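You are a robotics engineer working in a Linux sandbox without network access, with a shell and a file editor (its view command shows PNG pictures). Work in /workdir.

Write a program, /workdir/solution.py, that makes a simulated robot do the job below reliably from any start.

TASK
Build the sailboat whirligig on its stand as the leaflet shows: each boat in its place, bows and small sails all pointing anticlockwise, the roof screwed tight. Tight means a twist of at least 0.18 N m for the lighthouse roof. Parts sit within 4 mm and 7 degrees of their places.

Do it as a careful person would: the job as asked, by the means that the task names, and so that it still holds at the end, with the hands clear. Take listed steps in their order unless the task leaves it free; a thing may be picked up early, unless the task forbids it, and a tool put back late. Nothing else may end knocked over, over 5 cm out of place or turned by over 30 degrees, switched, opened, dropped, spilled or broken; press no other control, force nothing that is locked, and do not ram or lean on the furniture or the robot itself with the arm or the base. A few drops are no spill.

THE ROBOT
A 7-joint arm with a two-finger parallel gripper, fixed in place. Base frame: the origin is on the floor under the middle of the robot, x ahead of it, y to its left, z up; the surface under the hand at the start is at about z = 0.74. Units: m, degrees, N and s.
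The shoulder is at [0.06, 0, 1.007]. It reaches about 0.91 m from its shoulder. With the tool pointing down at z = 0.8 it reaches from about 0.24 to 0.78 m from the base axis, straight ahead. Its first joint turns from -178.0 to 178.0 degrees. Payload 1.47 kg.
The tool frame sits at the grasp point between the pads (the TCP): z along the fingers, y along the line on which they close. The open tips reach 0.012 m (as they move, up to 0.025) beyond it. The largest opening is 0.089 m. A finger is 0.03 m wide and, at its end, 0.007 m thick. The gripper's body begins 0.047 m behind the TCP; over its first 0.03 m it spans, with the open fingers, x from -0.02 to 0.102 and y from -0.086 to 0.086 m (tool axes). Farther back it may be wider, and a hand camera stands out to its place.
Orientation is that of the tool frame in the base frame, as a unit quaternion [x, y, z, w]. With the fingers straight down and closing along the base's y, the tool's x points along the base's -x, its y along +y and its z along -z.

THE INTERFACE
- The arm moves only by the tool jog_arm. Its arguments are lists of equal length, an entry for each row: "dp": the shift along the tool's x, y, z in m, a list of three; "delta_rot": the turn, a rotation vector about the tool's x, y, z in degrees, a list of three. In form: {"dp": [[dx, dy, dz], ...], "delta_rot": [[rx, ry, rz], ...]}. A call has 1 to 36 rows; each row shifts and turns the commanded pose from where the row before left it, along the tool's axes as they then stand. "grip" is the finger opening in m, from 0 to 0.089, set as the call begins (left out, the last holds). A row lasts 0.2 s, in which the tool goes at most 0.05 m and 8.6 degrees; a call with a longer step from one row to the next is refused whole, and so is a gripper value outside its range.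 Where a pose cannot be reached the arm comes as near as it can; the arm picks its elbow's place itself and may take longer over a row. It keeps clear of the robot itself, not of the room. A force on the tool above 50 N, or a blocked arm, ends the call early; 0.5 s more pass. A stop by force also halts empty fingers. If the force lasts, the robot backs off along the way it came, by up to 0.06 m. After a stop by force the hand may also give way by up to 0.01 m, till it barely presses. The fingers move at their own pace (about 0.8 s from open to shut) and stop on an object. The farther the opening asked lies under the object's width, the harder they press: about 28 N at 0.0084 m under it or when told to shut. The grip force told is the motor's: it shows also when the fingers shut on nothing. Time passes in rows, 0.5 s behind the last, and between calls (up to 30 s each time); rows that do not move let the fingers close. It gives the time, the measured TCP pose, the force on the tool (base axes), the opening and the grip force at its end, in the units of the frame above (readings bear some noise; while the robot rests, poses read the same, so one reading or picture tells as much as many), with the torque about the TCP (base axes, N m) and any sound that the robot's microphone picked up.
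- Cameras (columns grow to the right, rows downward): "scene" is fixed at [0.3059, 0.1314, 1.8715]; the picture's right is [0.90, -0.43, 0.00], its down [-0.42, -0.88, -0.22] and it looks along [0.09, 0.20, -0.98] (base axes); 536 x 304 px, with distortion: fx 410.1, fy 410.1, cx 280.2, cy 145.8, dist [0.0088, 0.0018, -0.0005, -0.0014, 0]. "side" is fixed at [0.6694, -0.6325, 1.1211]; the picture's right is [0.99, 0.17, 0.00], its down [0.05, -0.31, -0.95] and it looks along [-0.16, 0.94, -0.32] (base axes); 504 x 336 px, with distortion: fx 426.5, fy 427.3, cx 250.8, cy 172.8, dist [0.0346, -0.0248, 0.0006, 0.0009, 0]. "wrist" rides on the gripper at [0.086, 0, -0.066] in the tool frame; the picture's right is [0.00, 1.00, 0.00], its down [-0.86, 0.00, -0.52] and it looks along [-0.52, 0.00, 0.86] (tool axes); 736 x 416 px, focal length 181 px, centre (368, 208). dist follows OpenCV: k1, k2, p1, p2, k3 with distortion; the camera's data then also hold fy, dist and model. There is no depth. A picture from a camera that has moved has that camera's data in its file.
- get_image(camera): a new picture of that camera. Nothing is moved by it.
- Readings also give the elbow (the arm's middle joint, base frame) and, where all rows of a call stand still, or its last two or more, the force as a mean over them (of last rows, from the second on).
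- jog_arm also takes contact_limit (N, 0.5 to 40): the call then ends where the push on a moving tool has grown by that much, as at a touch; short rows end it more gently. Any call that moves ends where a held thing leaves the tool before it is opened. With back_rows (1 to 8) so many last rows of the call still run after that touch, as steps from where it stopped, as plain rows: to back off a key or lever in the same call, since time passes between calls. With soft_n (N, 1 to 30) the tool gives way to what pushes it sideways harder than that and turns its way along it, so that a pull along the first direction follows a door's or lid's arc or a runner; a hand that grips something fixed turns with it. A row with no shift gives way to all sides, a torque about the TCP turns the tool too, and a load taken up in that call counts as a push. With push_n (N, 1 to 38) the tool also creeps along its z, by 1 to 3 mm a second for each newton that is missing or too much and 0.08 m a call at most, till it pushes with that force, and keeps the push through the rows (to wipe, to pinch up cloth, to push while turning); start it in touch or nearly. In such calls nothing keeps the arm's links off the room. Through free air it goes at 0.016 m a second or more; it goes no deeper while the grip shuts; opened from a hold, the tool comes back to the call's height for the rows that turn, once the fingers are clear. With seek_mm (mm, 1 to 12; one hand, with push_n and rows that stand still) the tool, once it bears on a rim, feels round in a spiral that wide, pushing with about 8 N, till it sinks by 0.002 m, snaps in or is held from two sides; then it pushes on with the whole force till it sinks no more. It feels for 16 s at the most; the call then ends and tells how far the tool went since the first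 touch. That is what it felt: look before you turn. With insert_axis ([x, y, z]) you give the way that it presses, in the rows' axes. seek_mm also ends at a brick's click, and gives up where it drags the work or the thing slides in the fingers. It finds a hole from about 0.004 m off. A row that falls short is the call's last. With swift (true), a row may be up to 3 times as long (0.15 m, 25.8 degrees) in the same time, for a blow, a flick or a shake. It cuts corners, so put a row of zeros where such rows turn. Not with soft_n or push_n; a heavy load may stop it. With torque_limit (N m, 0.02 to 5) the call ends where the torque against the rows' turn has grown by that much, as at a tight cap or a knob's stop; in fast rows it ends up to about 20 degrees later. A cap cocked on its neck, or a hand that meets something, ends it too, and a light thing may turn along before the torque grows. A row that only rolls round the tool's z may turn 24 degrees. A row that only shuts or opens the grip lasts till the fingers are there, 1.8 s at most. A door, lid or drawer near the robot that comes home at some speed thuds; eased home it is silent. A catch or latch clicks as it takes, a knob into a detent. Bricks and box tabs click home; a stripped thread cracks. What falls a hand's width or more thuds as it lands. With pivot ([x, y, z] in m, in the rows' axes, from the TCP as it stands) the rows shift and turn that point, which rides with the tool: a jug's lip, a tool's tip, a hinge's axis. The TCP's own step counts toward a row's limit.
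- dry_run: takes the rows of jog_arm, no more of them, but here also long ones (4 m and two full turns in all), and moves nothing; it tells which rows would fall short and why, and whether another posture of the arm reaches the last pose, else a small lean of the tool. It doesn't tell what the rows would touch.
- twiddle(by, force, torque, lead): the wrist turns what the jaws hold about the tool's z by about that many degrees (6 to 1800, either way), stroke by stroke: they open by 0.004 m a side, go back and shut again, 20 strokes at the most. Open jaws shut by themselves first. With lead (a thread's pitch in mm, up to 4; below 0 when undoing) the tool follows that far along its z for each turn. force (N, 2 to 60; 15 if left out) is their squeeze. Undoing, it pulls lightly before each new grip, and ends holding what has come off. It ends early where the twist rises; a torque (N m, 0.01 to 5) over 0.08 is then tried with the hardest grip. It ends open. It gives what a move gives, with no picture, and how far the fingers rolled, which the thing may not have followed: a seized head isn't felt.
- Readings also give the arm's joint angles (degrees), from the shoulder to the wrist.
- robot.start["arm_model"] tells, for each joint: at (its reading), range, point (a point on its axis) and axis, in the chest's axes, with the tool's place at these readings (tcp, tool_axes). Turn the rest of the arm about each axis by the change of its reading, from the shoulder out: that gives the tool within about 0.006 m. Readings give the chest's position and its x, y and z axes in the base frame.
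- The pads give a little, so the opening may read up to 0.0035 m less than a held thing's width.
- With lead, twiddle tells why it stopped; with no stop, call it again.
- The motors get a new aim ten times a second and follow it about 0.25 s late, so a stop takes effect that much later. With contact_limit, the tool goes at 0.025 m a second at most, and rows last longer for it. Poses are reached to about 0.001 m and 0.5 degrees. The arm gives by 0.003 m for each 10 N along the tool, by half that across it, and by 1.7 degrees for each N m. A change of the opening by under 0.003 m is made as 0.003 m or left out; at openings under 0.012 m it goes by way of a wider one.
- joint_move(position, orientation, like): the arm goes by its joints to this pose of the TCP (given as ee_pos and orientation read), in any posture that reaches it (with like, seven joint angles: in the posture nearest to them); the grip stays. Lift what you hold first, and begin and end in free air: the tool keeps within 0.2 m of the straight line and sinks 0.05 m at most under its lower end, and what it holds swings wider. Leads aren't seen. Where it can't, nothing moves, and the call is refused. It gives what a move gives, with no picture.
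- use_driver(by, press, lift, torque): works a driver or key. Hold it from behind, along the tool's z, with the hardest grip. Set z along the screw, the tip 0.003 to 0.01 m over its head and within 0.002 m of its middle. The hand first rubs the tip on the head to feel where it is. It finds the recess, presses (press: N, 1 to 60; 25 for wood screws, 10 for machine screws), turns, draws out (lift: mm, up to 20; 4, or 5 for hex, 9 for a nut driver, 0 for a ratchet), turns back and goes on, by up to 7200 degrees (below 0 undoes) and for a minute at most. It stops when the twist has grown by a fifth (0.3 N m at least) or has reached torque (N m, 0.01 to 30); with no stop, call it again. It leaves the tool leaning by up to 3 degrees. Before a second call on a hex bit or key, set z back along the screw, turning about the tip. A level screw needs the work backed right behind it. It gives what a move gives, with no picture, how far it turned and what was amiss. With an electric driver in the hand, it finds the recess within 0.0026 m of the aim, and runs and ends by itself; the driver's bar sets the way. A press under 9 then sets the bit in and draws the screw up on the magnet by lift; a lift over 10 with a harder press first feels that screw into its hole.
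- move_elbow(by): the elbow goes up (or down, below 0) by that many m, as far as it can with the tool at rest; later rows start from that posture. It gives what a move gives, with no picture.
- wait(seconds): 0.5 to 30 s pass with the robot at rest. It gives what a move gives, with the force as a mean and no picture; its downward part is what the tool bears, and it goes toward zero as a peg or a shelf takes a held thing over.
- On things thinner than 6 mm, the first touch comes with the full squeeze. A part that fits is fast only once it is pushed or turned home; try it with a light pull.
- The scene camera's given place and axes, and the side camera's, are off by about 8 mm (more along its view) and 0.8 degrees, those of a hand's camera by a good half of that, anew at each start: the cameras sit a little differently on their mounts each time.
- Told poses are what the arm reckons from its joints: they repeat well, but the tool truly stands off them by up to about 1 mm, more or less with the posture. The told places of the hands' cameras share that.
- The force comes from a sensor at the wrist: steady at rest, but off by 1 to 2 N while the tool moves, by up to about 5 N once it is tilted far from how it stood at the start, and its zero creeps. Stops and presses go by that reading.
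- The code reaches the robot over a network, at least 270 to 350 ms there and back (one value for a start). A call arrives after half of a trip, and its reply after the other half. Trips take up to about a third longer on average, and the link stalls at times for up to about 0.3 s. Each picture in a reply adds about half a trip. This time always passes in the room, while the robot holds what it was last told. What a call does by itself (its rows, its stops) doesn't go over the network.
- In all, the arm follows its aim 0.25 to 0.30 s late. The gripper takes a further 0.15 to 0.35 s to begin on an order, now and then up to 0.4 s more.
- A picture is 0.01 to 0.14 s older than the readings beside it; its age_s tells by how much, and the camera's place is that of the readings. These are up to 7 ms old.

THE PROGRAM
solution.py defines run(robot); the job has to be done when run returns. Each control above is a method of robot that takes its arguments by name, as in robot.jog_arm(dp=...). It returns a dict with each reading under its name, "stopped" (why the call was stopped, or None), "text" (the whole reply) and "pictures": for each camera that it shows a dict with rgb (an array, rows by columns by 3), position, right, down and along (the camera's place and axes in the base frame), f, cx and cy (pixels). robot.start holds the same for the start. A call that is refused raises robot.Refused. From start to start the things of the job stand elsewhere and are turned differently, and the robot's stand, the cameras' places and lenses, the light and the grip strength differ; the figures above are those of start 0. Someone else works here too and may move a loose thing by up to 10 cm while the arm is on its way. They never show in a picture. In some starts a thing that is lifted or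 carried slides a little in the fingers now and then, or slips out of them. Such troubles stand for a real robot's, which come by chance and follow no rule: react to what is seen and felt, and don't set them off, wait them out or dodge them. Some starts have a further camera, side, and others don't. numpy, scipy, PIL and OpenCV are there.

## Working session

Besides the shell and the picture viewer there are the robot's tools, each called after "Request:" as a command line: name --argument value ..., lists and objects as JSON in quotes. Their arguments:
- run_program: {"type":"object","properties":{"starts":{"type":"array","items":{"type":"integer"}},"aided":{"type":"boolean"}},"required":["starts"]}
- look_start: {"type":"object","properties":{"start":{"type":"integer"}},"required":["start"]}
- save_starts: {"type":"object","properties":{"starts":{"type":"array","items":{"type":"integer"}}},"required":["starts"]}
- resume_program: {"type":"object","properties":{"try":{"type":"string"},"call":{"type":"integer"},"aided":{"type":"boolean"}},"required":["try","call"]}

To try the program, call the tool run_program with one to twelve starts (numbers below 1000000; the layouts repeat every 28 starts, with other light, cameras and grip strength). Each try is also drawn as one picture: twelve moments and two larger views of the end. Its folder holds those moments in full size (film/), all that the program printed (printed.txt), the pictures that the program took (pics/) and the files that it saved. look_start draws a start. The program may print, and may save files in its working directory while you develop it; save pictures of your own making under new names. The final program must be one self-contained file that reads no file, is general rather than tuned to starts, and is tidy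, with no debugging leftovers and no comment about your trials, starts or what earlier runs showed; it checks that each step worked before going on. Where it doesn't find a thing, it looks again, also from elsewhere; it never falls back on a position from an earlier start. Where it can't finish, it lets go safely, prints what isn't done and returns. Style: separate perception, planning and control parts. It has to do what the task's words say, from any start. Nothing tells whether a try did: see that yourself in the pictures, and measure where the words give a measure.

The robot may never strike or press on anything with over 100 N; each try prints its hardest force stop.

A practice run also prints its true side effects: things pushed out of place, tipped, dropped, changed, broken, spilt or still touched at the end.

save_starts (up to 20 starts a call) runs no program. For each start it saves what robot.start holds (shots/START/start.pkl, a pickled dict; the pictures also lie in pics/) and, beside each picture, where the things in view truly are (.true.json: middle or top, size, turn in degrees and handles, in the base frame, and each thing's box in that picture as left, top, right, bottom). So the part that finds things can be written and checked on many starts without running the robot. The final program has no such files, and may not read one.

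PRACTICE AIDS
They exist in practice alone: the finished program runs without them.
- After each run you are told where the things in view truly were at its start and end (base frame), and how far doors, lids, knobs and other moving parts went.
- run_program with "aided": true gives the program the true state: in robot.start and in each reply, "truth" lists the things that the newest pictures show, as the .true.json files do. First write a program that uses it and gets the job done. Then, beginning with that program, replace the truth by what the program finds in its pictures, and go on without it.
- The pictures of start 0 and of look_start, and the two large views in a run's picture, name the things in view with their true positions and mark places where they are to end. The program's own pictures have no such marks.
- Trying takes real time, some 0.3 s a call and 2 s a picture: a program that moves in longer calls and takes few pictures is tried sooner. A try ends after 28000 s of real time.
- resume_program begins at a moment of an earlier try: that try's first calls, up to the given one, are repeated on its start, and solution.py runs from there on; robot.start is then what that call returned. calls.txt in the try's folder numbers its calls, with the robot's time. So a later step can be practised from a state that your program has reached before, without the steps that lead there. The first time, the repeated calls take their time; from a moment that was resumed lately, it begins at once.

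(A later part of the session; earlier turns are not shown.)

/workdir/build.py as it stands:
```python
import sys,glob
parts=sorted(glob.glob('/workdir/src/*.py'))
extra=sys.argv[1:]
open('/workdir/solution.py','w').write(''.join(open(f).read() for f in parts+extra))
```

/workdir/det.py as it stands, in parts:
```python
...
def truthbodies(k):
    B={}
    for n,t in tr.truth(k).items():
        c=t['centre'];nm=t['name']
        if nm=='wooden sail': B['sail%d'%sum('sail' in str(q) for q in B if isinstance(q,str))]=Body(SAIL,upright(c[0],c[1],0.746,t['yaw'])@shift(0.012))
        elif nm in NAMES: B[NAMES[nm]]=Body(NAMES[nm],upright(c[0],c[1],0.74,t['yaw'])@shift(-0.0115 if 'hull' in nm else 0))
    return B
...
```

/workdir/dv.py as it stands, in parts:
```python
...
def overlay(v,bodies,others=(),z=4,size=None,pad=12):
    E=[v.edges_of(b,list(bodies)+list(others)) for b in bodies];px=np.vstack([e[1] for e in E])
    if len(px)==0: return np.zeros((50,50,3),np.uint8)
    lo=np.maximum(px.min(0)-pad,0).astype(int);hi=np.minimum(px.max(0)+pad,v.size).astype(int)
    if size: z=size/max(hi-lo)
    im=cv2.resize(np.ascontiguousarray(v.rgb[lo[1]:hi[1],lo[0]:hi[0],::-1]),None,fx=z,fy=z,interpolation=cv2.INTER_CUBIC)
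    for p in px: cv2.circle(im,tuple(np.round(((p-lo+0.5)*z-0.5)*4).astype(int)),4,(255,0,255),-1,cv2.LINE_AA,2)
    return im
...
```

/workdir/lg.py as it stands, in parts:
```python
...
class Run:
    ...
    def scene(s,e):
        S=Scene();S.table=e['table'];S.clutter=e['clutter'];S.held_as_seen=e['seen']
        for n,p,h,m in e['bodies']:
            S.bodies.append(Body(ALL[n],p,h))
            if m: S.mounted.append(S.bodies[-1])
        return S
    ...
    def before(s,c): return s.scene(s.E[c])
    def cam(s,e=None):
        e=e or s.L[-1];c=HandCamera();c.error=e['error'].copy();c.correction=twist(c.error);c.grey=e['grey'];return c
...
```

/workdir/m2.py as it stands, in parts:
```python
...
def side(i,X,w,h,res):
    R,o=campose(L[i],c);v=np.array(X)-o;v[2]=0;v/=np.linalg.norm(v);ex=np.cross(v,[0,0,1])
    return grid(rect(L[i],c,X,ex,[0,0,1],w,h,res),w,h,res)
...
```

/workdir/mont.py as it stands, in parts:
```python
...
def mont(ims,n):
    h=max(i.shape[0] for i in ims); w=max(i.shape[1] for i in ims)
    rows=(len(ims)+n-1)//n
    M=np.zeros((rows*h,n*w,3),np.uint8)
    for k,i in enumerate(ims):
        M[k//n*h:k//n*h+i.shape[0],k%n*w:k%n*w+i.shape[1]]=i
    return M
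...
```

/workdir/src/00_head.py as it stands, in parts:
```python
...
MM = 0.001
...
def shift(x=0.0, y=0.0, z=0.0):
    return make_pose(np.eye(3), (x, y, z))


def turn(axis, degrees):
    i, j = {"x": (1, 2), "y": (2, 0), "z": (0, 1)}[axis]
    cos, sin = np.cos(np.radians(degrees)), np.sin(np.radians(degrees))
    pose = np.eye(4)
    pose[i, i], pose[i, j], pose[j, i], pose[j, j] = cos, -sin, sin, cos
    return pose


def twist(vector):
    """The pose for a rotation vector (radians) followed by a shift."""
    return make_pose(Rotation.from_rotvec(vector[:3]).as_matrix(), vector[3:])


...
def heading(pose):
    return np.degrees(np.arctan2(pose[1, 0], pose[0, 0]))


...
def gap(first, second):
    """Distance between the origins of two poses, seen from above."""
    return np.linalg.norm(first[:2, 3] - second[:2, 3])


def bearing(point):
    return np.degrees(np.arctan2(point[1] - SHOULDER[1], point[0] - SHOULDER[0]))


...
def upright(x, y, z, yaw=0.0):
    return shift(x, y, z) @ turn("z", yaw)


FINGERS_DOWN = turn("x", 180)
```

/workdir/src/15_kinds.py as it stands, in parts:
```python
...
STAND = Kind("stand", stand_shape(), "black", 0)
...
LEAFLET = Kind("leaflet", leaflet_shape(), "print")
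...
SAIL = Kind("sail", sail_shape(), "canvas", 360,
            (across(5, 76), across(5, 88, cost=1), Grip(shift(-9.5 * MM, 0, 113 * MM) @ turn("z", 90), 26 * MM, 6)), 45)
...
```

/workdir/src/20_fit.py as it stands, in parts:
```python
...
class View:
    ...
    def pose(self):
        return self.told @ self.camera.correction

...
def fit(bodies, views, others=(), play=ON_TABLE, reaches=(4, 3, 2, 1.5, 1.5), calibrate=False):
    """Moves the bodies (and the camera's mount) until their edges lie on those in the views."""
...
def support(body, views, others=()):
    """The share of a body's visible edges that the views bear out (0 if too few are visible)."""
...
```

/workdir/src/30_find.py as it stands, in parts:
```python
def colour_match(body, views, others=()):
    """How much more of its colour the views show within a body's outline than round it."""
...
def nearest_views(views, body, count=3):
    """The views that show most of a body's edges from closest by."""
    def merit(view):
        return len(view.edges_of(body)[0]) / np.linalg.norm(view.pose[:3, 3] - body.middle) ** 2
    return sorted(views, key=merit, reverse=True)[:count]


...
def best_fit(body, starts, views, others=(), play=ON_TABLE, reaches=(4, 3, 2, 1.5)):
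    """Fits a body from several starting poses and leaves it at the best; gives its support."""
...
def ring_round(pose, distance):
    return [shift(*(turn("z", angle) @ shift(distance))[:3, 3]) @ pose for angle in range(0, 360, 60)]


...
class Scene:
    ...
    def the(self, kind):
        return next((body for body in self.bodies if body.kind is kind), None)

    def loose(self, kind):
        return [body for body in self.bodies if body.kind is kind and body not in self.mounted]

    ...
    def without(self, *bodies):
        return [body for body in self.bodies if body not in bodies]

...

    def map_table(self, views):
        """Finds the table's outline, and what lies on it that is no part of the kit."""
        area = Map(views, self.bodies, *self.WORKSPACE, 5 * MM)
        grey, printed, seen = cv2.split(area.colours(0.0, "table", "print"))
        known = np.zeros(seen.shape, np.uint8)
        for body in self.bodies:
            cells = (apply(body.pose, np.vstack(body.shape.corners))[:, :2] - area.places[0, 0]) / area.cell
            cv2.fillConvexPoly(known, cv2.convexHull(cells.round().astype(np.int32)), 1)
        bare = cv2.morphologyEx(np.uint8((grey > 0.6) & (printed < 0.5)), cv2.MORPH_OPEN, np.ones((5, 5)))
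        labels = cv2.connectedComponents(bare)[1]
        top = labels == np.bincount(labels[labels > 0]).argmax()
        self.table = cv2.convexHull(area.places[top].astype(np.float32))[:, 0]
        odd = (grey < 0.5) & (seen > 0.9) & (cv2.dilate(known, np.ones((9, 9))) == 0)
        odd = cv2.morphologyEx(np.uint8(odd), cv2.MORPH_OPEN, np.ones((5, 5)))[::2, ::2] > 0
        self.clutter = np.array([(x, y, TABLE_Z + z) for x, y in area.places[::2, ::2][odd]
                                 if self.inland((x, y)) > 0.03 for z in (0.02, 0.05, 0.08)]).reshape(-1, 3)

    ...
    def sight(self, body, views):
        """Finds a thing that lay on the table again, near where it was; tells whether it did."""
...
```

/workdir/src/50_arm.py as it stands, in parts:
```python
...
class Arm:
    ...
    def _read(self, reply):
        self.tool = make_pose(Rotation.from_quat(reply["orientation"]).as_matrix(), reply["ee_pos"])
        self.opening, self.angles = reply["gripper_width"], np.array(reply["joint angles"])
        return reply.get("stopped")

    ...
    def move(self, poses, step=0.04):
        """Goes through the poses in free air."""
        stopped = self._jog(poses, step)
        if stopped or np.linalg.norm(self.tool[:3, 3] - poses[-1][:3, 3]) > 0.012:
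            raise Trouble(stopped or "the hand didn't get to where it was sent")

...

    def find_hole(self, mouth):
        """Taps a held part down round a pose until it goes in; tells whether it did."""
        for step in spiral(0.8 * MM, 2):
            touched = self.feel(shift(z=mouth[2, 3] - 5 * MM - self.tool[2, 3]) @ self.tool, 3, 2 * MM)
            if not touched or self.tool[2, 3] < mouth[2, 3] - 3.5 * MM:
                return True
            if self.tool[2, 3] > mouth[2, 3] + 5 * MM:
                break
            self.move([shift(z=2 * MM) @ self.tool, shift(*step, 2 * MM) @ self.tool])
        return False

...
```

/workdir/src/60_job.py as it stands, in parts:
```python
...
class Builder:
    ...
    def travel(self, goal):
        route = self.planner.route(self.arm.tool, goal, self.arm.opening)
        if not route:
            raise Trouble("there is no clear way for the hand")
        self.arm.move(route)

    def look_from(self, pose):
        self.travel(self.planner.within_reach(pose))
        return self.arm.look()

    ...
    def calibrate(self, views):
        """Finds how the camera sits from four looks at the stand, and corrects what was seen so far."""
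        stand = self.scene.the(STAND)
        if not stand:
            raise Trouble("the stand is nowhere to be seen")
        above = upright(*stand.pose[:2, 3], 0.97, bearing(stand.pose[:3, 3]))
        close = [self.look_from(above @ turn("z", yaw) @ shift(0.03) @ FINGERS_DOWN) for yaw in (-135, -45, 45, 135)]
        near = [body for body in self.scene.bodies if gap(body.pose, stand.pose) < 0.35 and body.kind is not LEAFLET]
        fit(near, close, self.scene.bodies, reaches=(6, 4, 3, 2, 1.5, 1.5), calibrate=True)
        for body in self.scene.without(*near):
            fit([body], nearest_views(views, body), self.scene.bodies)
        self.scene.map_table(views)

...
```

View /workdir/v/a.png

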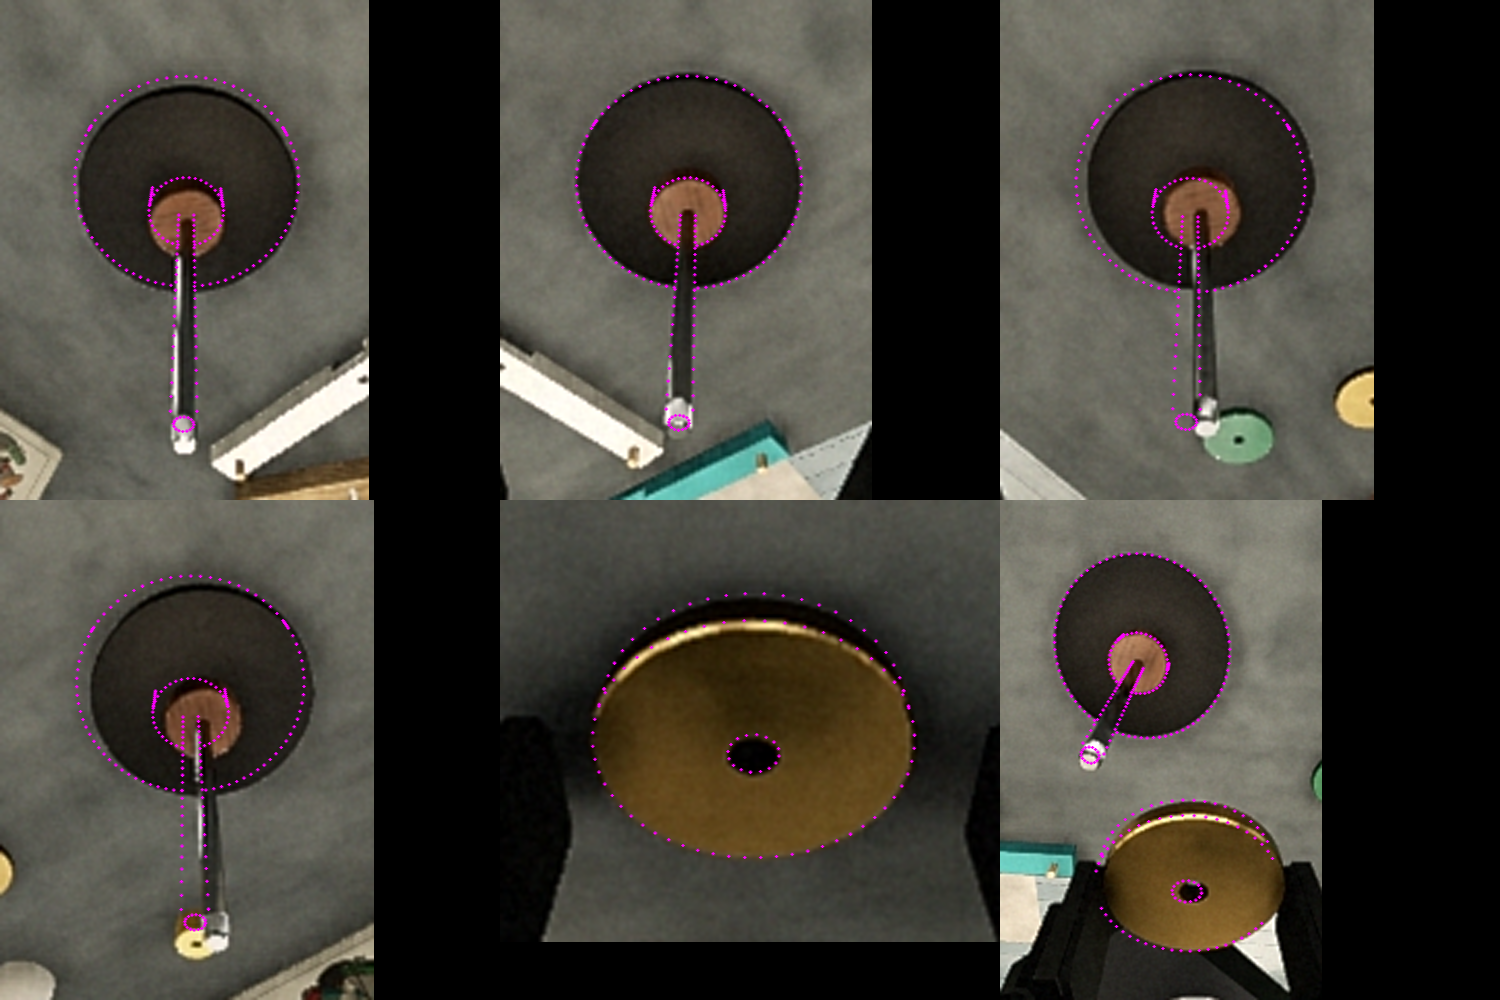

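```bash
cd /workdir && python3 - <<'EOF'
p='src/30_find.py';s=open(p).read()
s=s.replace('''    def map_table(self, views):''','''    def calibrate(self, close, wide):
        """Finds how the camera sits, from close views all round the stand; tells whether they agree."""
        camera, stand, places = close[0].camera, self.the(STAND), []
        for view in close:
            best_fit(stand, [stand.pose] + ring_round(stand.pose, 9 * MM), [view], self.bodies, reaches=(6, 4, 3, 2, 1.5))
            places.append(stand.pose[:3, 3])
        stand.pose = upright(*np.mean(places, axis=0))
        camera.error[3:] += np.mean([(stand.pose[:3, 3] - place) @ view.pose[:3, :3]
                                     for view, place in zip(close, places)], axis=0)
        camera.correction = twist(camera.error)
        fit([stand], close, self.bodies, calibrate=True)
        near = [body for body in self.bodies if gap(body.pose, stand.pose) < 0.4 and body.kind is not LEAFLET]
        for _ in range(2):
            for body in self.without(stand):
                fit([body], nearest_views(close + wide, body, 4), self.bodies, reaches=(5, 4, 3, 2, 1.5))
            fit(near, close, self.bodies, reaches=(3, 2, 1.5, 1.5), calibrate=True)
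        return min(support(stand, [view], self.bodies) for view in close) > 0.5

    def map_table(self, views):''')
open(p,'w').write(s)
p='src/60_job.py';s=open(p).read()
i=s.index('        above = upright(*stand.pose[:2, 3], 0.97');j=s.index('        self.scene.map_table(views)')
s=s[:i]+'''        for yaws in ((-135, -45, 45, 135), (150, 60, -30, -120)):
            above = upright(*stand.pose[:2, 3], 0.97, bearing(stand.pose[:3, 3]))
            close = [self.look_from(above @ turn("z", yaw) @ shift(0.03) @ FINGERS_DOWN) for yaw in yaws]
            if self.scene.calibrate(close, views):
                break
'''+s[j:]
s=s.replace('''        self.arm.move(route)
''','''        self.arm.move(route)
        self.arm.raise_elbow()
''')
open(p,'w').write(s)
p='src/50_arm.py';s=open(p).read()
s=s.replace('''    def find_hole(self''','''    def raise_elbow(self):
        """Brings the elbow back up if it has wandered to the side."""
        if abs(self.angles[2]) > 20 and self.angles[1] > 12:
            self._read(self.robot.move_elbow(by=0.2))

    def find_hole(self''')
open(p,'w').write(s)
EOF
cat > q.py <<'EOF'
from lg import *
import time
R=Run('017');S=R.before(27);cam=R.cam(R.E[27]);wide=[R.view(c,cam) for c in R.E if c<25];close=[R.view(c,cam) for c in (27,29,31,33)]
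t0=time.time();print(S.calibrate(close,wide),time.time()-t0,np.degrees(cam.error[:3]),cam.error[3:]*1000,[support(S.the(STAND),[v],S.bodies) for v in close])
from det import truthbodies
T=truthbodies(22)
for b in S.bodies:
    if b.kind in T: print(b.kind.name,(b.pose-T[b.kind].pose)[:2,3]*1000)
EOF
python3 q.py
```

```text
True 4.104750871658325 [ 0.174  -0.5087 -0.1427] [-1.3638 -4.593  -0.3642] [np.float64(0.8391436354115719), np.float64(0.8275069976172822), np.float64(0.8558892224988893), np.float64(0.7915565177633929)]
stand [ 0.3374 -0.1819]
teal arm [ 6.0774 -6.2839]
red hull [-0.0455 -0.1209]
blue hull [0.2334 0.7298]
orange hull [0.1201 0.7171]
green hull [0.1928 0.3766]
white arm [ 0.3176 -0.4117]
brass disc [-0.1488  0.7176]
gallery disc [-0.4013  0.1771]
white tower piece [-0.1057  0.732 ]
lantern bead [  0.7465 -11.1604]
black tower piece [0.2923 0.3125]
```

```bash
cd /workdir && python3 - <<'EOF'
p='src/30_find.py';s=open(p).read()
i=s.index('        near = [body for body in self.bodies if gap(body.pose, stand.pose) < 0.4');j=s.index('        return min(support(stand')
s=s[:i]+'''        for body in self.without(stand):
            self.sight(body, nearest_views(close + wide, body, 4))
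        near = [body for body in self.bodies if gap(body.pose, stand.pose) < 0.4 and body.kind is not LEAFLET]
        fit(near, close, self.bodies, reaches=(3, 2, 1.5, 1.5), calibrate=True)
'''+s[j:]
open(p,'w').write(s)
EOF
python3 q.py
```

```text
True 15.44793152809143 [ 0.1837 -0.4835 -0.1677] [-1.502  -4.5127 -0.2741] [np.float64(0.8301552040841302), np.float64(0.8320249390720245), np.float64(0.8566584765026122), np.float64(0.7945805268008667)]
stand [ 0.3131 -0.2025]
teal arm [-0.0214 -0.5755]
red hull [0.1184 0.0067]
blue hull [-1.6604  0.7772]
orange hull [0.2112 0.8688]
green hull [-1.3536  0.4541]
white arm [ 0.3098 -0.5058]
brass disc [-0.0971  0.8444]
gallery disc [-0.2894  0.2586]
white tower piece [-0.1263  0.9261]
lantern bead [-0.01   0.488]
black tower piece [-1.3343 -0.1422]
```

```bash
cd /workdir && python3 build.py rec.py
```

```text
(no output)
```

Request:
run_program --starts '[22]' --aided true

```text
start 22: the program ran to its end; ended at 818 s after 305 calls; force stops 0; side effects: none; picture: runs/018_start22/film.png
truly, at the start (base frame, m): whirligig stand middle [0.354, 0.432, 0.834], turned 23.0 degrees; brass bearing disc middle [0.51, 0.295, 0.744], turned 173.0 degrees; teal cross arm middle [0.062, 0.424, 0.756], turned 137.0 degrees; white cross arm middle [0.207, 0.541, 0.756], turned 57.0 degrees; red boat hull middle [0.473, 0.088, 0.752], turned -48.0 degrees; wooden sail middle [0.038, 0.621, 0.81], turned -63.0 degrees; blue boat hull middle [0.573, -0.029, 0.752], turned -27.0 degrees; wooden sail middle [0.1, 0.653, 0.81], turned -63.0 degrees; orange boat hull middle [0.579, 0.136, 0.752], turned -74.0 degrees; wooden sail middle [0.163, 0.685, 0.81], turned -63.0 degrees; green boat hull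 middle [0.717, 0.032, 0.752], turned 131.0 degrees; wooden sail middle [0.225, 0.716, 0.81], turned -63.0 degrees; white tower piece middle [0.636, 0.333, 0.762], turned 25.0 degrees; black tower piece middle [0.85, 0.273, 0.757], turned 144.0 degrees; gallery disc middle [0.421, 0.238, 0.744], turned -26.0 degrees; lantern bead middle [0.54, 0.464, 0.751], turned 140.0 degrees
truly, at the end (base frame, m): whirligig stand middle [0.354, 0.432, 0.834], turned 23.0 degrees; brass bearing disc middle [0.354, 0.432, 0.784], turned -164.0 degrees; teal cross arm middle [0.354, 0.431, 0.804], turned 52.0 degrees; white cross arm middle [0.354, 0.431, 0.804], turned 141.0 degrees; red boat hull middle [0.42, 0.534, 0.813], turned 142.0 degrees; wooden sail middle [0.038, 0.621, 0.81], turned -63.0 degrees; blue boat hull middle [0.252, 0.499, 0.813], turned -129.0 degrees; wooden sail middle [0.1, 0.653, 0.81], turned -63.0 degrees; orange boat hull middle [0.288, 0.328, 0.813], turned -38.0 degrees; wooden sail middle [0.163, 0.685, 0.81], turned -63.0 degrees; green boat hull middle [0.456, 0.364, 0.813], turned 51.0 degrees; wooden sail middle [0.225, 0.716, 0.81], turned -63.0 degrees; white tower piece middle [0.354, 0.431, 0.828], turned 45.0 degrees; black tower piece middle [0.355, 0.432, 0.868], turned 180.0 degrees; gallery disc middle [0.354, 0.432, 0.89], turned -6.0 degrees; lantern bead middle [0.354, 0.432, 0.906], turned 146.0 degrees
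h, approached as far as the arm can: row 1']
 269  744.2  sight orange hull True [ 0.6 -0.7  0. ] [ 0.   0.  -0.1] 0.89
 274  752.1  seize orange hull off [-0.4 -0.1 -0.6] [-0.  -0.2 -0.3] bias [-0.4  0.   0.3] [0.  0.1 0. ] w 0.036 tilt 0 [ -5  31  22 112 -17  40 -78]
 277  758.7  seat True [ 0.8 -0.6 -0. ] [0.  0.  0.1] 0.93
 277  758.7  held True [0.1 0.1 0. ] [0. 0. 0.] free [-0.5  0.1  0.5] [-0.  -0.5 -0. ] 0.80 [  11  -16   41  146   15   47 -101]
 279  764.6  hole True taps 1 [-0.7 -0.3 -5.6] start [-0.5 -0.1  6.4] F [0.2, -0.4, 0.1]
 280  766.4  let go [-0.2  0.2 -0.1] [-0.1 -0.1  0.3] F [0.3, -0.9, 0.8]
 283  769.6  mounted orange hull 0.1 yaw 51.4
 286  780.2   . move_elbow None [  -3   47    8   71   -7   63 -126] 0.0536 [0.7244, 0.0235, 0.8336]
 286  780.2   ! ['out of reach, approached as far as the arm can: row 1']
 287  780.2  sight green hull True [1.5 0.1 0. ] [ 0.   0.  -0.6] 0.86
 292  787.9  seize green hull off [ 0.  -0.6 -0.2] [-0.   0.1 -0.6] bias [-0.4  0.   0.7] [ 0.   0.2 -0. ] w 0.036 tilt 0 [  -3   52    8   72   -8   56 -124]
 295  794.5  seat True [-0.3  0.1 -0. ] [ 0.   0.  -0.1] 0.90
 295  794.5  held True [0.4 0.1 0. ] [0. 0. 0.] free [-0.7  0.1  0.6] [-0.  -0.3  0. ] 0.89 [ 30  13   8 117  -2  51 -12]
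 297  800.0  hole True taps 1 [-0.4  0.3 -6. ] start [-0.4  0.   6.7] F [0.1, -0.1, 0.1]
 298  801.7  let go [-0.4  0.4  0.2] [ 0.2  0.  -0.3] F [0.0, -0.7, 0.1]
 301  804.8  mounted green hull -0.4 yaw 51.5
 304  816.9   . move_elbow None [ 63  53  23  52 -13  69 -35] 0.0232 [0.2346, 0.6993, 0.9099]
 304  816.9   ! ['out of reach, approached as far as the arm can: row 1']
 305  816.9  sight sail False [-1.3 -1.   0. ] [  -0.    -0.  -179.1] 0.41
 305  816.9 Traceback (most recent call last):
  File "solution.py", line 1648, in run
    try: _run(_Robot(robot))
         ~~~~^^^^^^^^^^^^^^^
  File "solution.py", line 1591, in run
    Builder(robot).build()
    ~~~~~~~~~~~~~~~~~~~~^^
  File "solution.py", line 1585, in build
    self.mount(joint, sail)
    ~~~~~~~~~~^^^^^^^^^^^^^
  File "solution.py", line 1550, in mount
    self.fetch(body, joint)
    ~~~~~~~~~~^^^^^^^^^^^^^
  File "solution.py", line 1495, in fetch
    if self.take(body, lambda: self.planner.fitting(body, joint)):
       ~~~~~~~~~^^^^^^^^^^^^^^^^^^^^^^^^^^^^^^^^^^^^^^^^^^^^^^^^^
  File "solution.py", line 1439, in take
    raise Trouble(f"the {body.kind.name} isn't where it was")
<run_path>.Trouble: the sail isn't where it was

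 305  816.9 END cpu 91 real 507
```

```bash
cd /workdir && grep -v "out of reach" runs/018*/printed.txt | cut -c1-175 | head -95; cat > q.py <<'EOF'
from lg import *
R=Run('018');ims=[]
v=R.view(305);S=R.before(305);b=max(S.loose(SAIL),key=lambda b:b.pose[0,3])
ims.append(overlay(v,S.loose(SAIL),S.bodies,size=900,pad=25))
for pose in (b.pose,b.pose@turn('z',180)):
    best_fit(b,[pose],[v],S.bodies,(0,0,2,3,3,0));print(heading(b.pose),b.pose[:3,3],support(b,[v],S.bodies),colour_match(b,[v],S.bodies))
ims.append(np.ascontiguousarray(v.rgb[...,::-1]))
cv2.imwrite('v/a.png',mont(ims,2))
EOF
python3 q.py
```

```text
   2    5.9   . joint_move None [-48 -31  -1 129  -1  56   1] 0.0887 [0.3295, -0.3217, 1.1199]
  14   29.9   . move_elbow None [ 60  24  34  79 -18  55  10] 0.0887 [0.1171, 0.6771, 1.0812]
  17   36.1   . move_elbow None [ 41  23  24  78 -12  55   6] 0.0887 [0.411, 0.5836, 1.08]
  31  101.5   . move_elbow None [ 33  14  22 100  -6  67  46] 0.0887 [0.3843, 0.4307, 0.9703]
  34  108.0   . move_elbow None [ 28  15  34 100  -9  67 -36] 0.0887 [0.3498, 0.4542, 0.9705]
  37  113.4  sight teal arm True [-4.9  5.3  0. ] [0.  0.  0.2] 0.75
  37  113.4  sight red hull True [6.3 3.7 0. ] [0.  0.  0.1] 0.80
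  37  113.4  sight blue hull True [4.8 5.7 0. ] [ 0.   0.  -2.1] 0.76
  37  113.4  sight orange hull True [6.3 5.7 0. ] [0.  0.  0.9] 0.74
  37  113.4  sight green hull True [4.5 5.6 0. ] [0.  0.  0.6] 0.76
  37  113.4  sight rack True [-5.4  5.2  0. ] [0.  0.  0.2] 0.79
  37  113.4  sight white arm True [-4.4  6.9  0. ] [0.  0.  0.4] 0.73
  37  113.4  sight leaflet True [-0.5  7.2  0. ] [0.  0.  0.1] 0.46
  37  113.4  sight brass disc True [3.5 7.1 0. ] [ 0.  0. -0.] 0.85
  37  113.4  sight gallery disc True [3.5 6.3 0. ] [0. 0. 0.] 0.86
  37  113.4  sight white tower piece True [3.2 6.9 0. ] [0. 0. 0.] 0.72
  37  113.4  sight roof True [2.1 6.7 0. ] [ 0.  0. -0.] 0.86
  37  113.4  sight lantern bead True [-0.8  8.7  0. ] [ 0.  0. -0.] 0.82
  37  113.4  sight black tower piece True [3.1 6.6 0. ] [0. 0. 0.] 0.59
  37  113.4  sight sail True [0.4 0.4 0. ] [0.  0.  0.7] 0.58
  37  113.4  sight sail True [-0.7 -0.3  0. ] [0.  0.  0.5] 0.56
  37  113.4  sight sail True [-0.4  0.3  0. ] [0.  0.  1.3] 0.47
  37  113.4  sight sail True [-1.7  2.8  0. ] [ 0.   0.  -0.8] 0.53
  37  113.4 cal [ 0.234 -0.5   -0.125] [-1.421 -4.29  -0.05 ] []
  37  113.4 in the way [] yaw 50.70809886847656
  40  144.7  sight brass disc True [ 0.5 -0.5  0. ] [0. 0. 0.] 0.83
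  45  152.9  seize brass disc off [ 1.1 -0.1 -0.1] [-0.4  0.1 -0.1] bias [-0.4  0.1 -0. ] [-0.   0.4 -0. ] w 0.0555 tilt 0 [ 19  31  15 112 -12  38  11]
  48  159.2  seat True [-0.3 -0.2  0. ] [0. 0. 0.] 0.84
  48  159.2  held True [-0.4 -0.   0. ] [0. 0. 0.] free [-1.1 -0.   1.1] [-0.  -1.1  0. ] 0.84 [ 25   4  28 111  -2  65   3]
  50  164.2  hole True taps 1 [ 0.4  0.1 -5.2] start [-0.1  0.2  6.5] F [0.1, -0.2, -1.2]
  51  167.9  let go [-0.3  0.7 81.9] F [0.2, -0.2, -1.5]
  52  169.6   ! ['heard: thud']
  54  171.1  mounted brass disc 0.0 yaw 50.7
  57  180.9  sight teal arm True [-0.4 -0.3  0. ] [0. 0. 0.] 0.90
  62  189.0  seize teal arm off [ 0.1 -0.2 -0. ] [-0.  -0.3  0. ] bias [-1.   0.1  0.8] [-0.  -0.2 -0. ] w 0.0279 tilt 0 [ 49  17  38 138 -22  30 -31]
  65  196.1  seat True [-0.2 -0.   0. ] [ 0.  0. -0.] 0.89
  65  196.1  held True [ 0.1 -0.   0. ] [0. 0. 0.] free [ 0.2 -0.1  0.1] [0.  0.3 0. ] 0.81 [ 22   4  30 111  -2  66   3]
  67  201.1  hole True taps 1 [ 0.4  0.4 -5.2] start [0.3 0.2 6.5] F [0.5, -0.4, -0.3]
  68  204.6  let go [ 0.8  0.5 75.8] F [0.0, -0.3, -0.1]
  71  208.2  mounted teal arm -0.7 yaw 51.4
  74  216.3   . move_elbow None [ 52  29  25 105 -16  50  28] 0.0456 [0.2079, 0.5413, 0.8271]
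  75  216.3  sight white arm True [-0.3 -0.   0. ] [ 0.  0. -0.] 0.91
  80  224.2  seize white arm off [ 0.5 -0.3 -0.8] [ 0.1 -0.3  0.3] bias [-0.5  0.1  0.6] [-0.  -0.1 -0. ] w 0.0279 tilt 0 [ 54  35  22 106 -20  42  30]
  83  234.2   . move_elbow None [ 24  19  33  94 -10  70 -82] 0.0279 [0.3997, 0.4399, 0.9785]
  84  234.2  seat True [ 0.3 -0.4  0. ] [0.  0.  0.1] 0.89
  84  234.2  held True [-0.   0.1  0. ] [0. 0. 0.] free [-0.4 -0.   0.2] [0.  0.1 0. ] 0.97 [ 24  19  33  94 -10  70 -82]
  86  239.4  hole True taps 1 [-0.2 -0.4 -5.2] start [-0.5 -0.6  5.8] F [-0.2, 0.0, -0.5]
  87  243.0  let go [-0.1 -0.3 78.6] F [-0.1, 0.2, -0.7]
  90  246.5  mounted white arm 0.3 yaw 51.5
  93  255.5  sight white tower piece True [ 0.1 -0.2  0. ] [ 0.  0. -0.] 0.81
  98  263.7  seize white tower piece off [ 0.3 -0.   0.2] [0.  0.4 0.1] bias [-0.4  0.1  1.1] [ 0.   1.4 -0. ] w 0.0465 tilt 0 [24 51  9 72 -8 59  4]
 101  270.4  seat True [-0.2 -0.   0. ] [ 0.  0. -0.] 0.85
 101  270.4  held True [0.2 0.  0. ] [0. 0. 0.] free [ 0.  -0.  -0.2] [ 0.  -0.3  0. ] 0.92 [ 32   3  20 107  -1  70   2]
 103  275.8  hole True taps 1 [-0.5  0.1 -5.5] start [-0.2  0.3  7. ] F [0.3, -0.3, -0.2]
 104  280.2  let go [-0.  -0.4 31.5] F [0.2, 0.3, -0.2]
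 107  283.3  mounted white tower piece -0.2 yaw 51.4
 110  296.7  sight black tower piece True [1.7 0.4 0. ] [ 0.  0. -0.] 0.69
 115  304.5  seize black tower piece off [-0.5 -0.2  0.3] [0.3 0.2 0.3] bias [ 0.8 -0.  -1.5] [ 0. -1.  0.] w 0.0387 tilt 35 [ 18  72   3  48 -10  26  11]
 119  315.0  let go [ 0.4 -0.2 -0. ] F [0.4, 0.0, 1.1]
 121  318.2 set down
 124  322.8  sight black tower piece True [ 0.7 -0.1  0. ] [-0. -0.  0.] 0.74
 129  331.4  seize black tower piece off [-1.2  0.6  0.1] [-0.4  0.1 -0.1] bias [-0.8 -0.   0.3] [-0.  -0.8 -0. ] w 0.0391 tilt 0 [13 46 10 81 -8 53  4]
 132  338.5  seat True [-0.1  0.2  0. ] [0.  0.  0.1] 0.91
 132  338.5  held True [ 0.  -0.1  0. ] [0. 0. 0.] free [-0.2 -0.   0. ] [-0.  -0.2  0. ] 0.72 [ 28   4  25 108  -2  68   2]
 134  343.9  hole True taps 1 [ 0.1 -0.3 -4.8] start [ 0.  -0.7  6.3] F [0.2, 0.1, 0.2]
 135  348.0  let go [ 0.7  0.  -0.3] F [-0.7, -0.7, 3.1]
 138  351.6  mounted black tower piece -0.1 yaw 51.4
 141  358.7  sight gallery disc True [-0.3 -0.1  0. ] [ 0.  0. -0.] 0.83
 146  366.8  seize gallery disc off [-0.5 -0.1  0.5] [ 0.1 -0.5 -0.5] bias [-1.6  0.1  1.3] [0.  0.9 0. ] w 0.0527 tilt 1 [ 19  15  14 137  -8  28  10]
 149  373.1  seat True [0. 0. 0.] [ 0.   0.  -0.1] 0.93
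 149  373.1  held True [0.2 0.1 0. ] [0. 0. 0.] free [-0.8  0.   0.6] [-0.  -0.7  0. ] 0.90 [ 27   4  25 111  -2  65   2]
 151  378.7  hole True taps 1 [-0.7  0.3 -5. ] start [-0.6 -0.1  6.1] F [0.5, -0.2, 0.5]
 152  380.2  let go [-0.4  0.8 32.5] F [0.6, -0.6, 0.8]
 155  383.1  mounted gallery disc -0.8 yaw 51.3
 158  390.0  sight lantern bead True [0.3 0.1 0. ] [ 0.  0. -0.] 0.90
 163  397.7  seize lantern bead off [-0.1  0.2 -0.2] [-0.   0.4 -0. ] bias [-1.4  0.1  1.8] [0.  1.7 0. ] w 0.0301 tilt 0 [ 33  54  17  70 -16  58   7]
 166  404.0  seat True [ 0.1 -0.4 -0. ] [ 0.   0.  -0.1] 0.92
 166  404.0  held True [0.4 0.1 0. ] [0. 0. 0.] free [-0.4  0.   0.2] [-0.  -0.4 -0. ] 0.94 [ 28   4  25 111  -2  66   2]
 168  409.3  hole True taps 1 [-0.1 -0.1 -5.3] start [-0.9 -0.3  6.2] F [0.3, 0.0, 0.5]
 169  410.7  let go [-0.8  0.1 24. ] F [0.6, 0.2, 0.2]
 172  413.7  mounted lantern bead -1.1 yaw 51.4
 175  426.8  sight roof True [1.5 0.1 0. ] [0. 0. 0.] 0.94
 180  434.9  seize roof off [ 0.1  0.5 -0.2] [-0.3  0.1  0.2] bias [ 0.2  0.1 -0.6] [ 0.  -1.1 -0. ] w 0.0397 tilt 28 [ 6 79  8 33 -5 40 -6]
 184  445.7  let go [0.4 0.8 0.3] F [0.5, 0.1, 0.6]
 186  448.9 set down
 189  453.5  sight roof True [0.2 1.2 0. ] [ 0. -0.  0.] 0.89
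 194  461.7  seize roof off [0.1 0.1 0. ] [-0.1 -0.2 -0.1] bias [-1.6 -0.1  0.9] [ 0.  -2.3  0. ] w 0.0397 tilt 0 [11 47  5 82 -5 51  3]
 197  469.4  seat True [-0.1  0.  -0. ] [ 0.  0. -0.] 0.91
 197  469.4  held True [-0.1 -0.1  0. ] [0. 0. 0.] free [-0.4 -0.1 -0.1] [ 0.  -0.8 -0. ] 0.67 [ 36   5  25 109  -3  66  11]
 209  490.2  hole True taps 6 [ 0.2 -0.3 -4.9] start [0.2 0.  6.1] F [-0.3, 0.1, 0.4]
 210  491.6  let go [-0.2  0.1  4.8] F [-0.1, -0.1, 0.9]
 213  494.8  mounted roof 5.4 yaw 51.3
 217  533.3   . twiddle None [ 32  12  25 107  -5  62   4] 0.0601 [0.3545, 0.4321, 0.9472]
 219  565.9   . twiddle None [ 32  13  26 106  -6  63   4] 0.0601 [0.3542, 0.4322, 0.9463]
 221  598.7   . twiddle None [ 31  12  26 107  -6  63   4] 0.0595 [0.3539, 0.4314, 0.9457]
-67.64990179364749 [0.2336 0.6986 0.746 ] 0.6561451534292932 0.08977389744140127
116.11377315059141 [0.2338 0.6988 0.746 ] 0.733923172975914 0.08812104299396811
```

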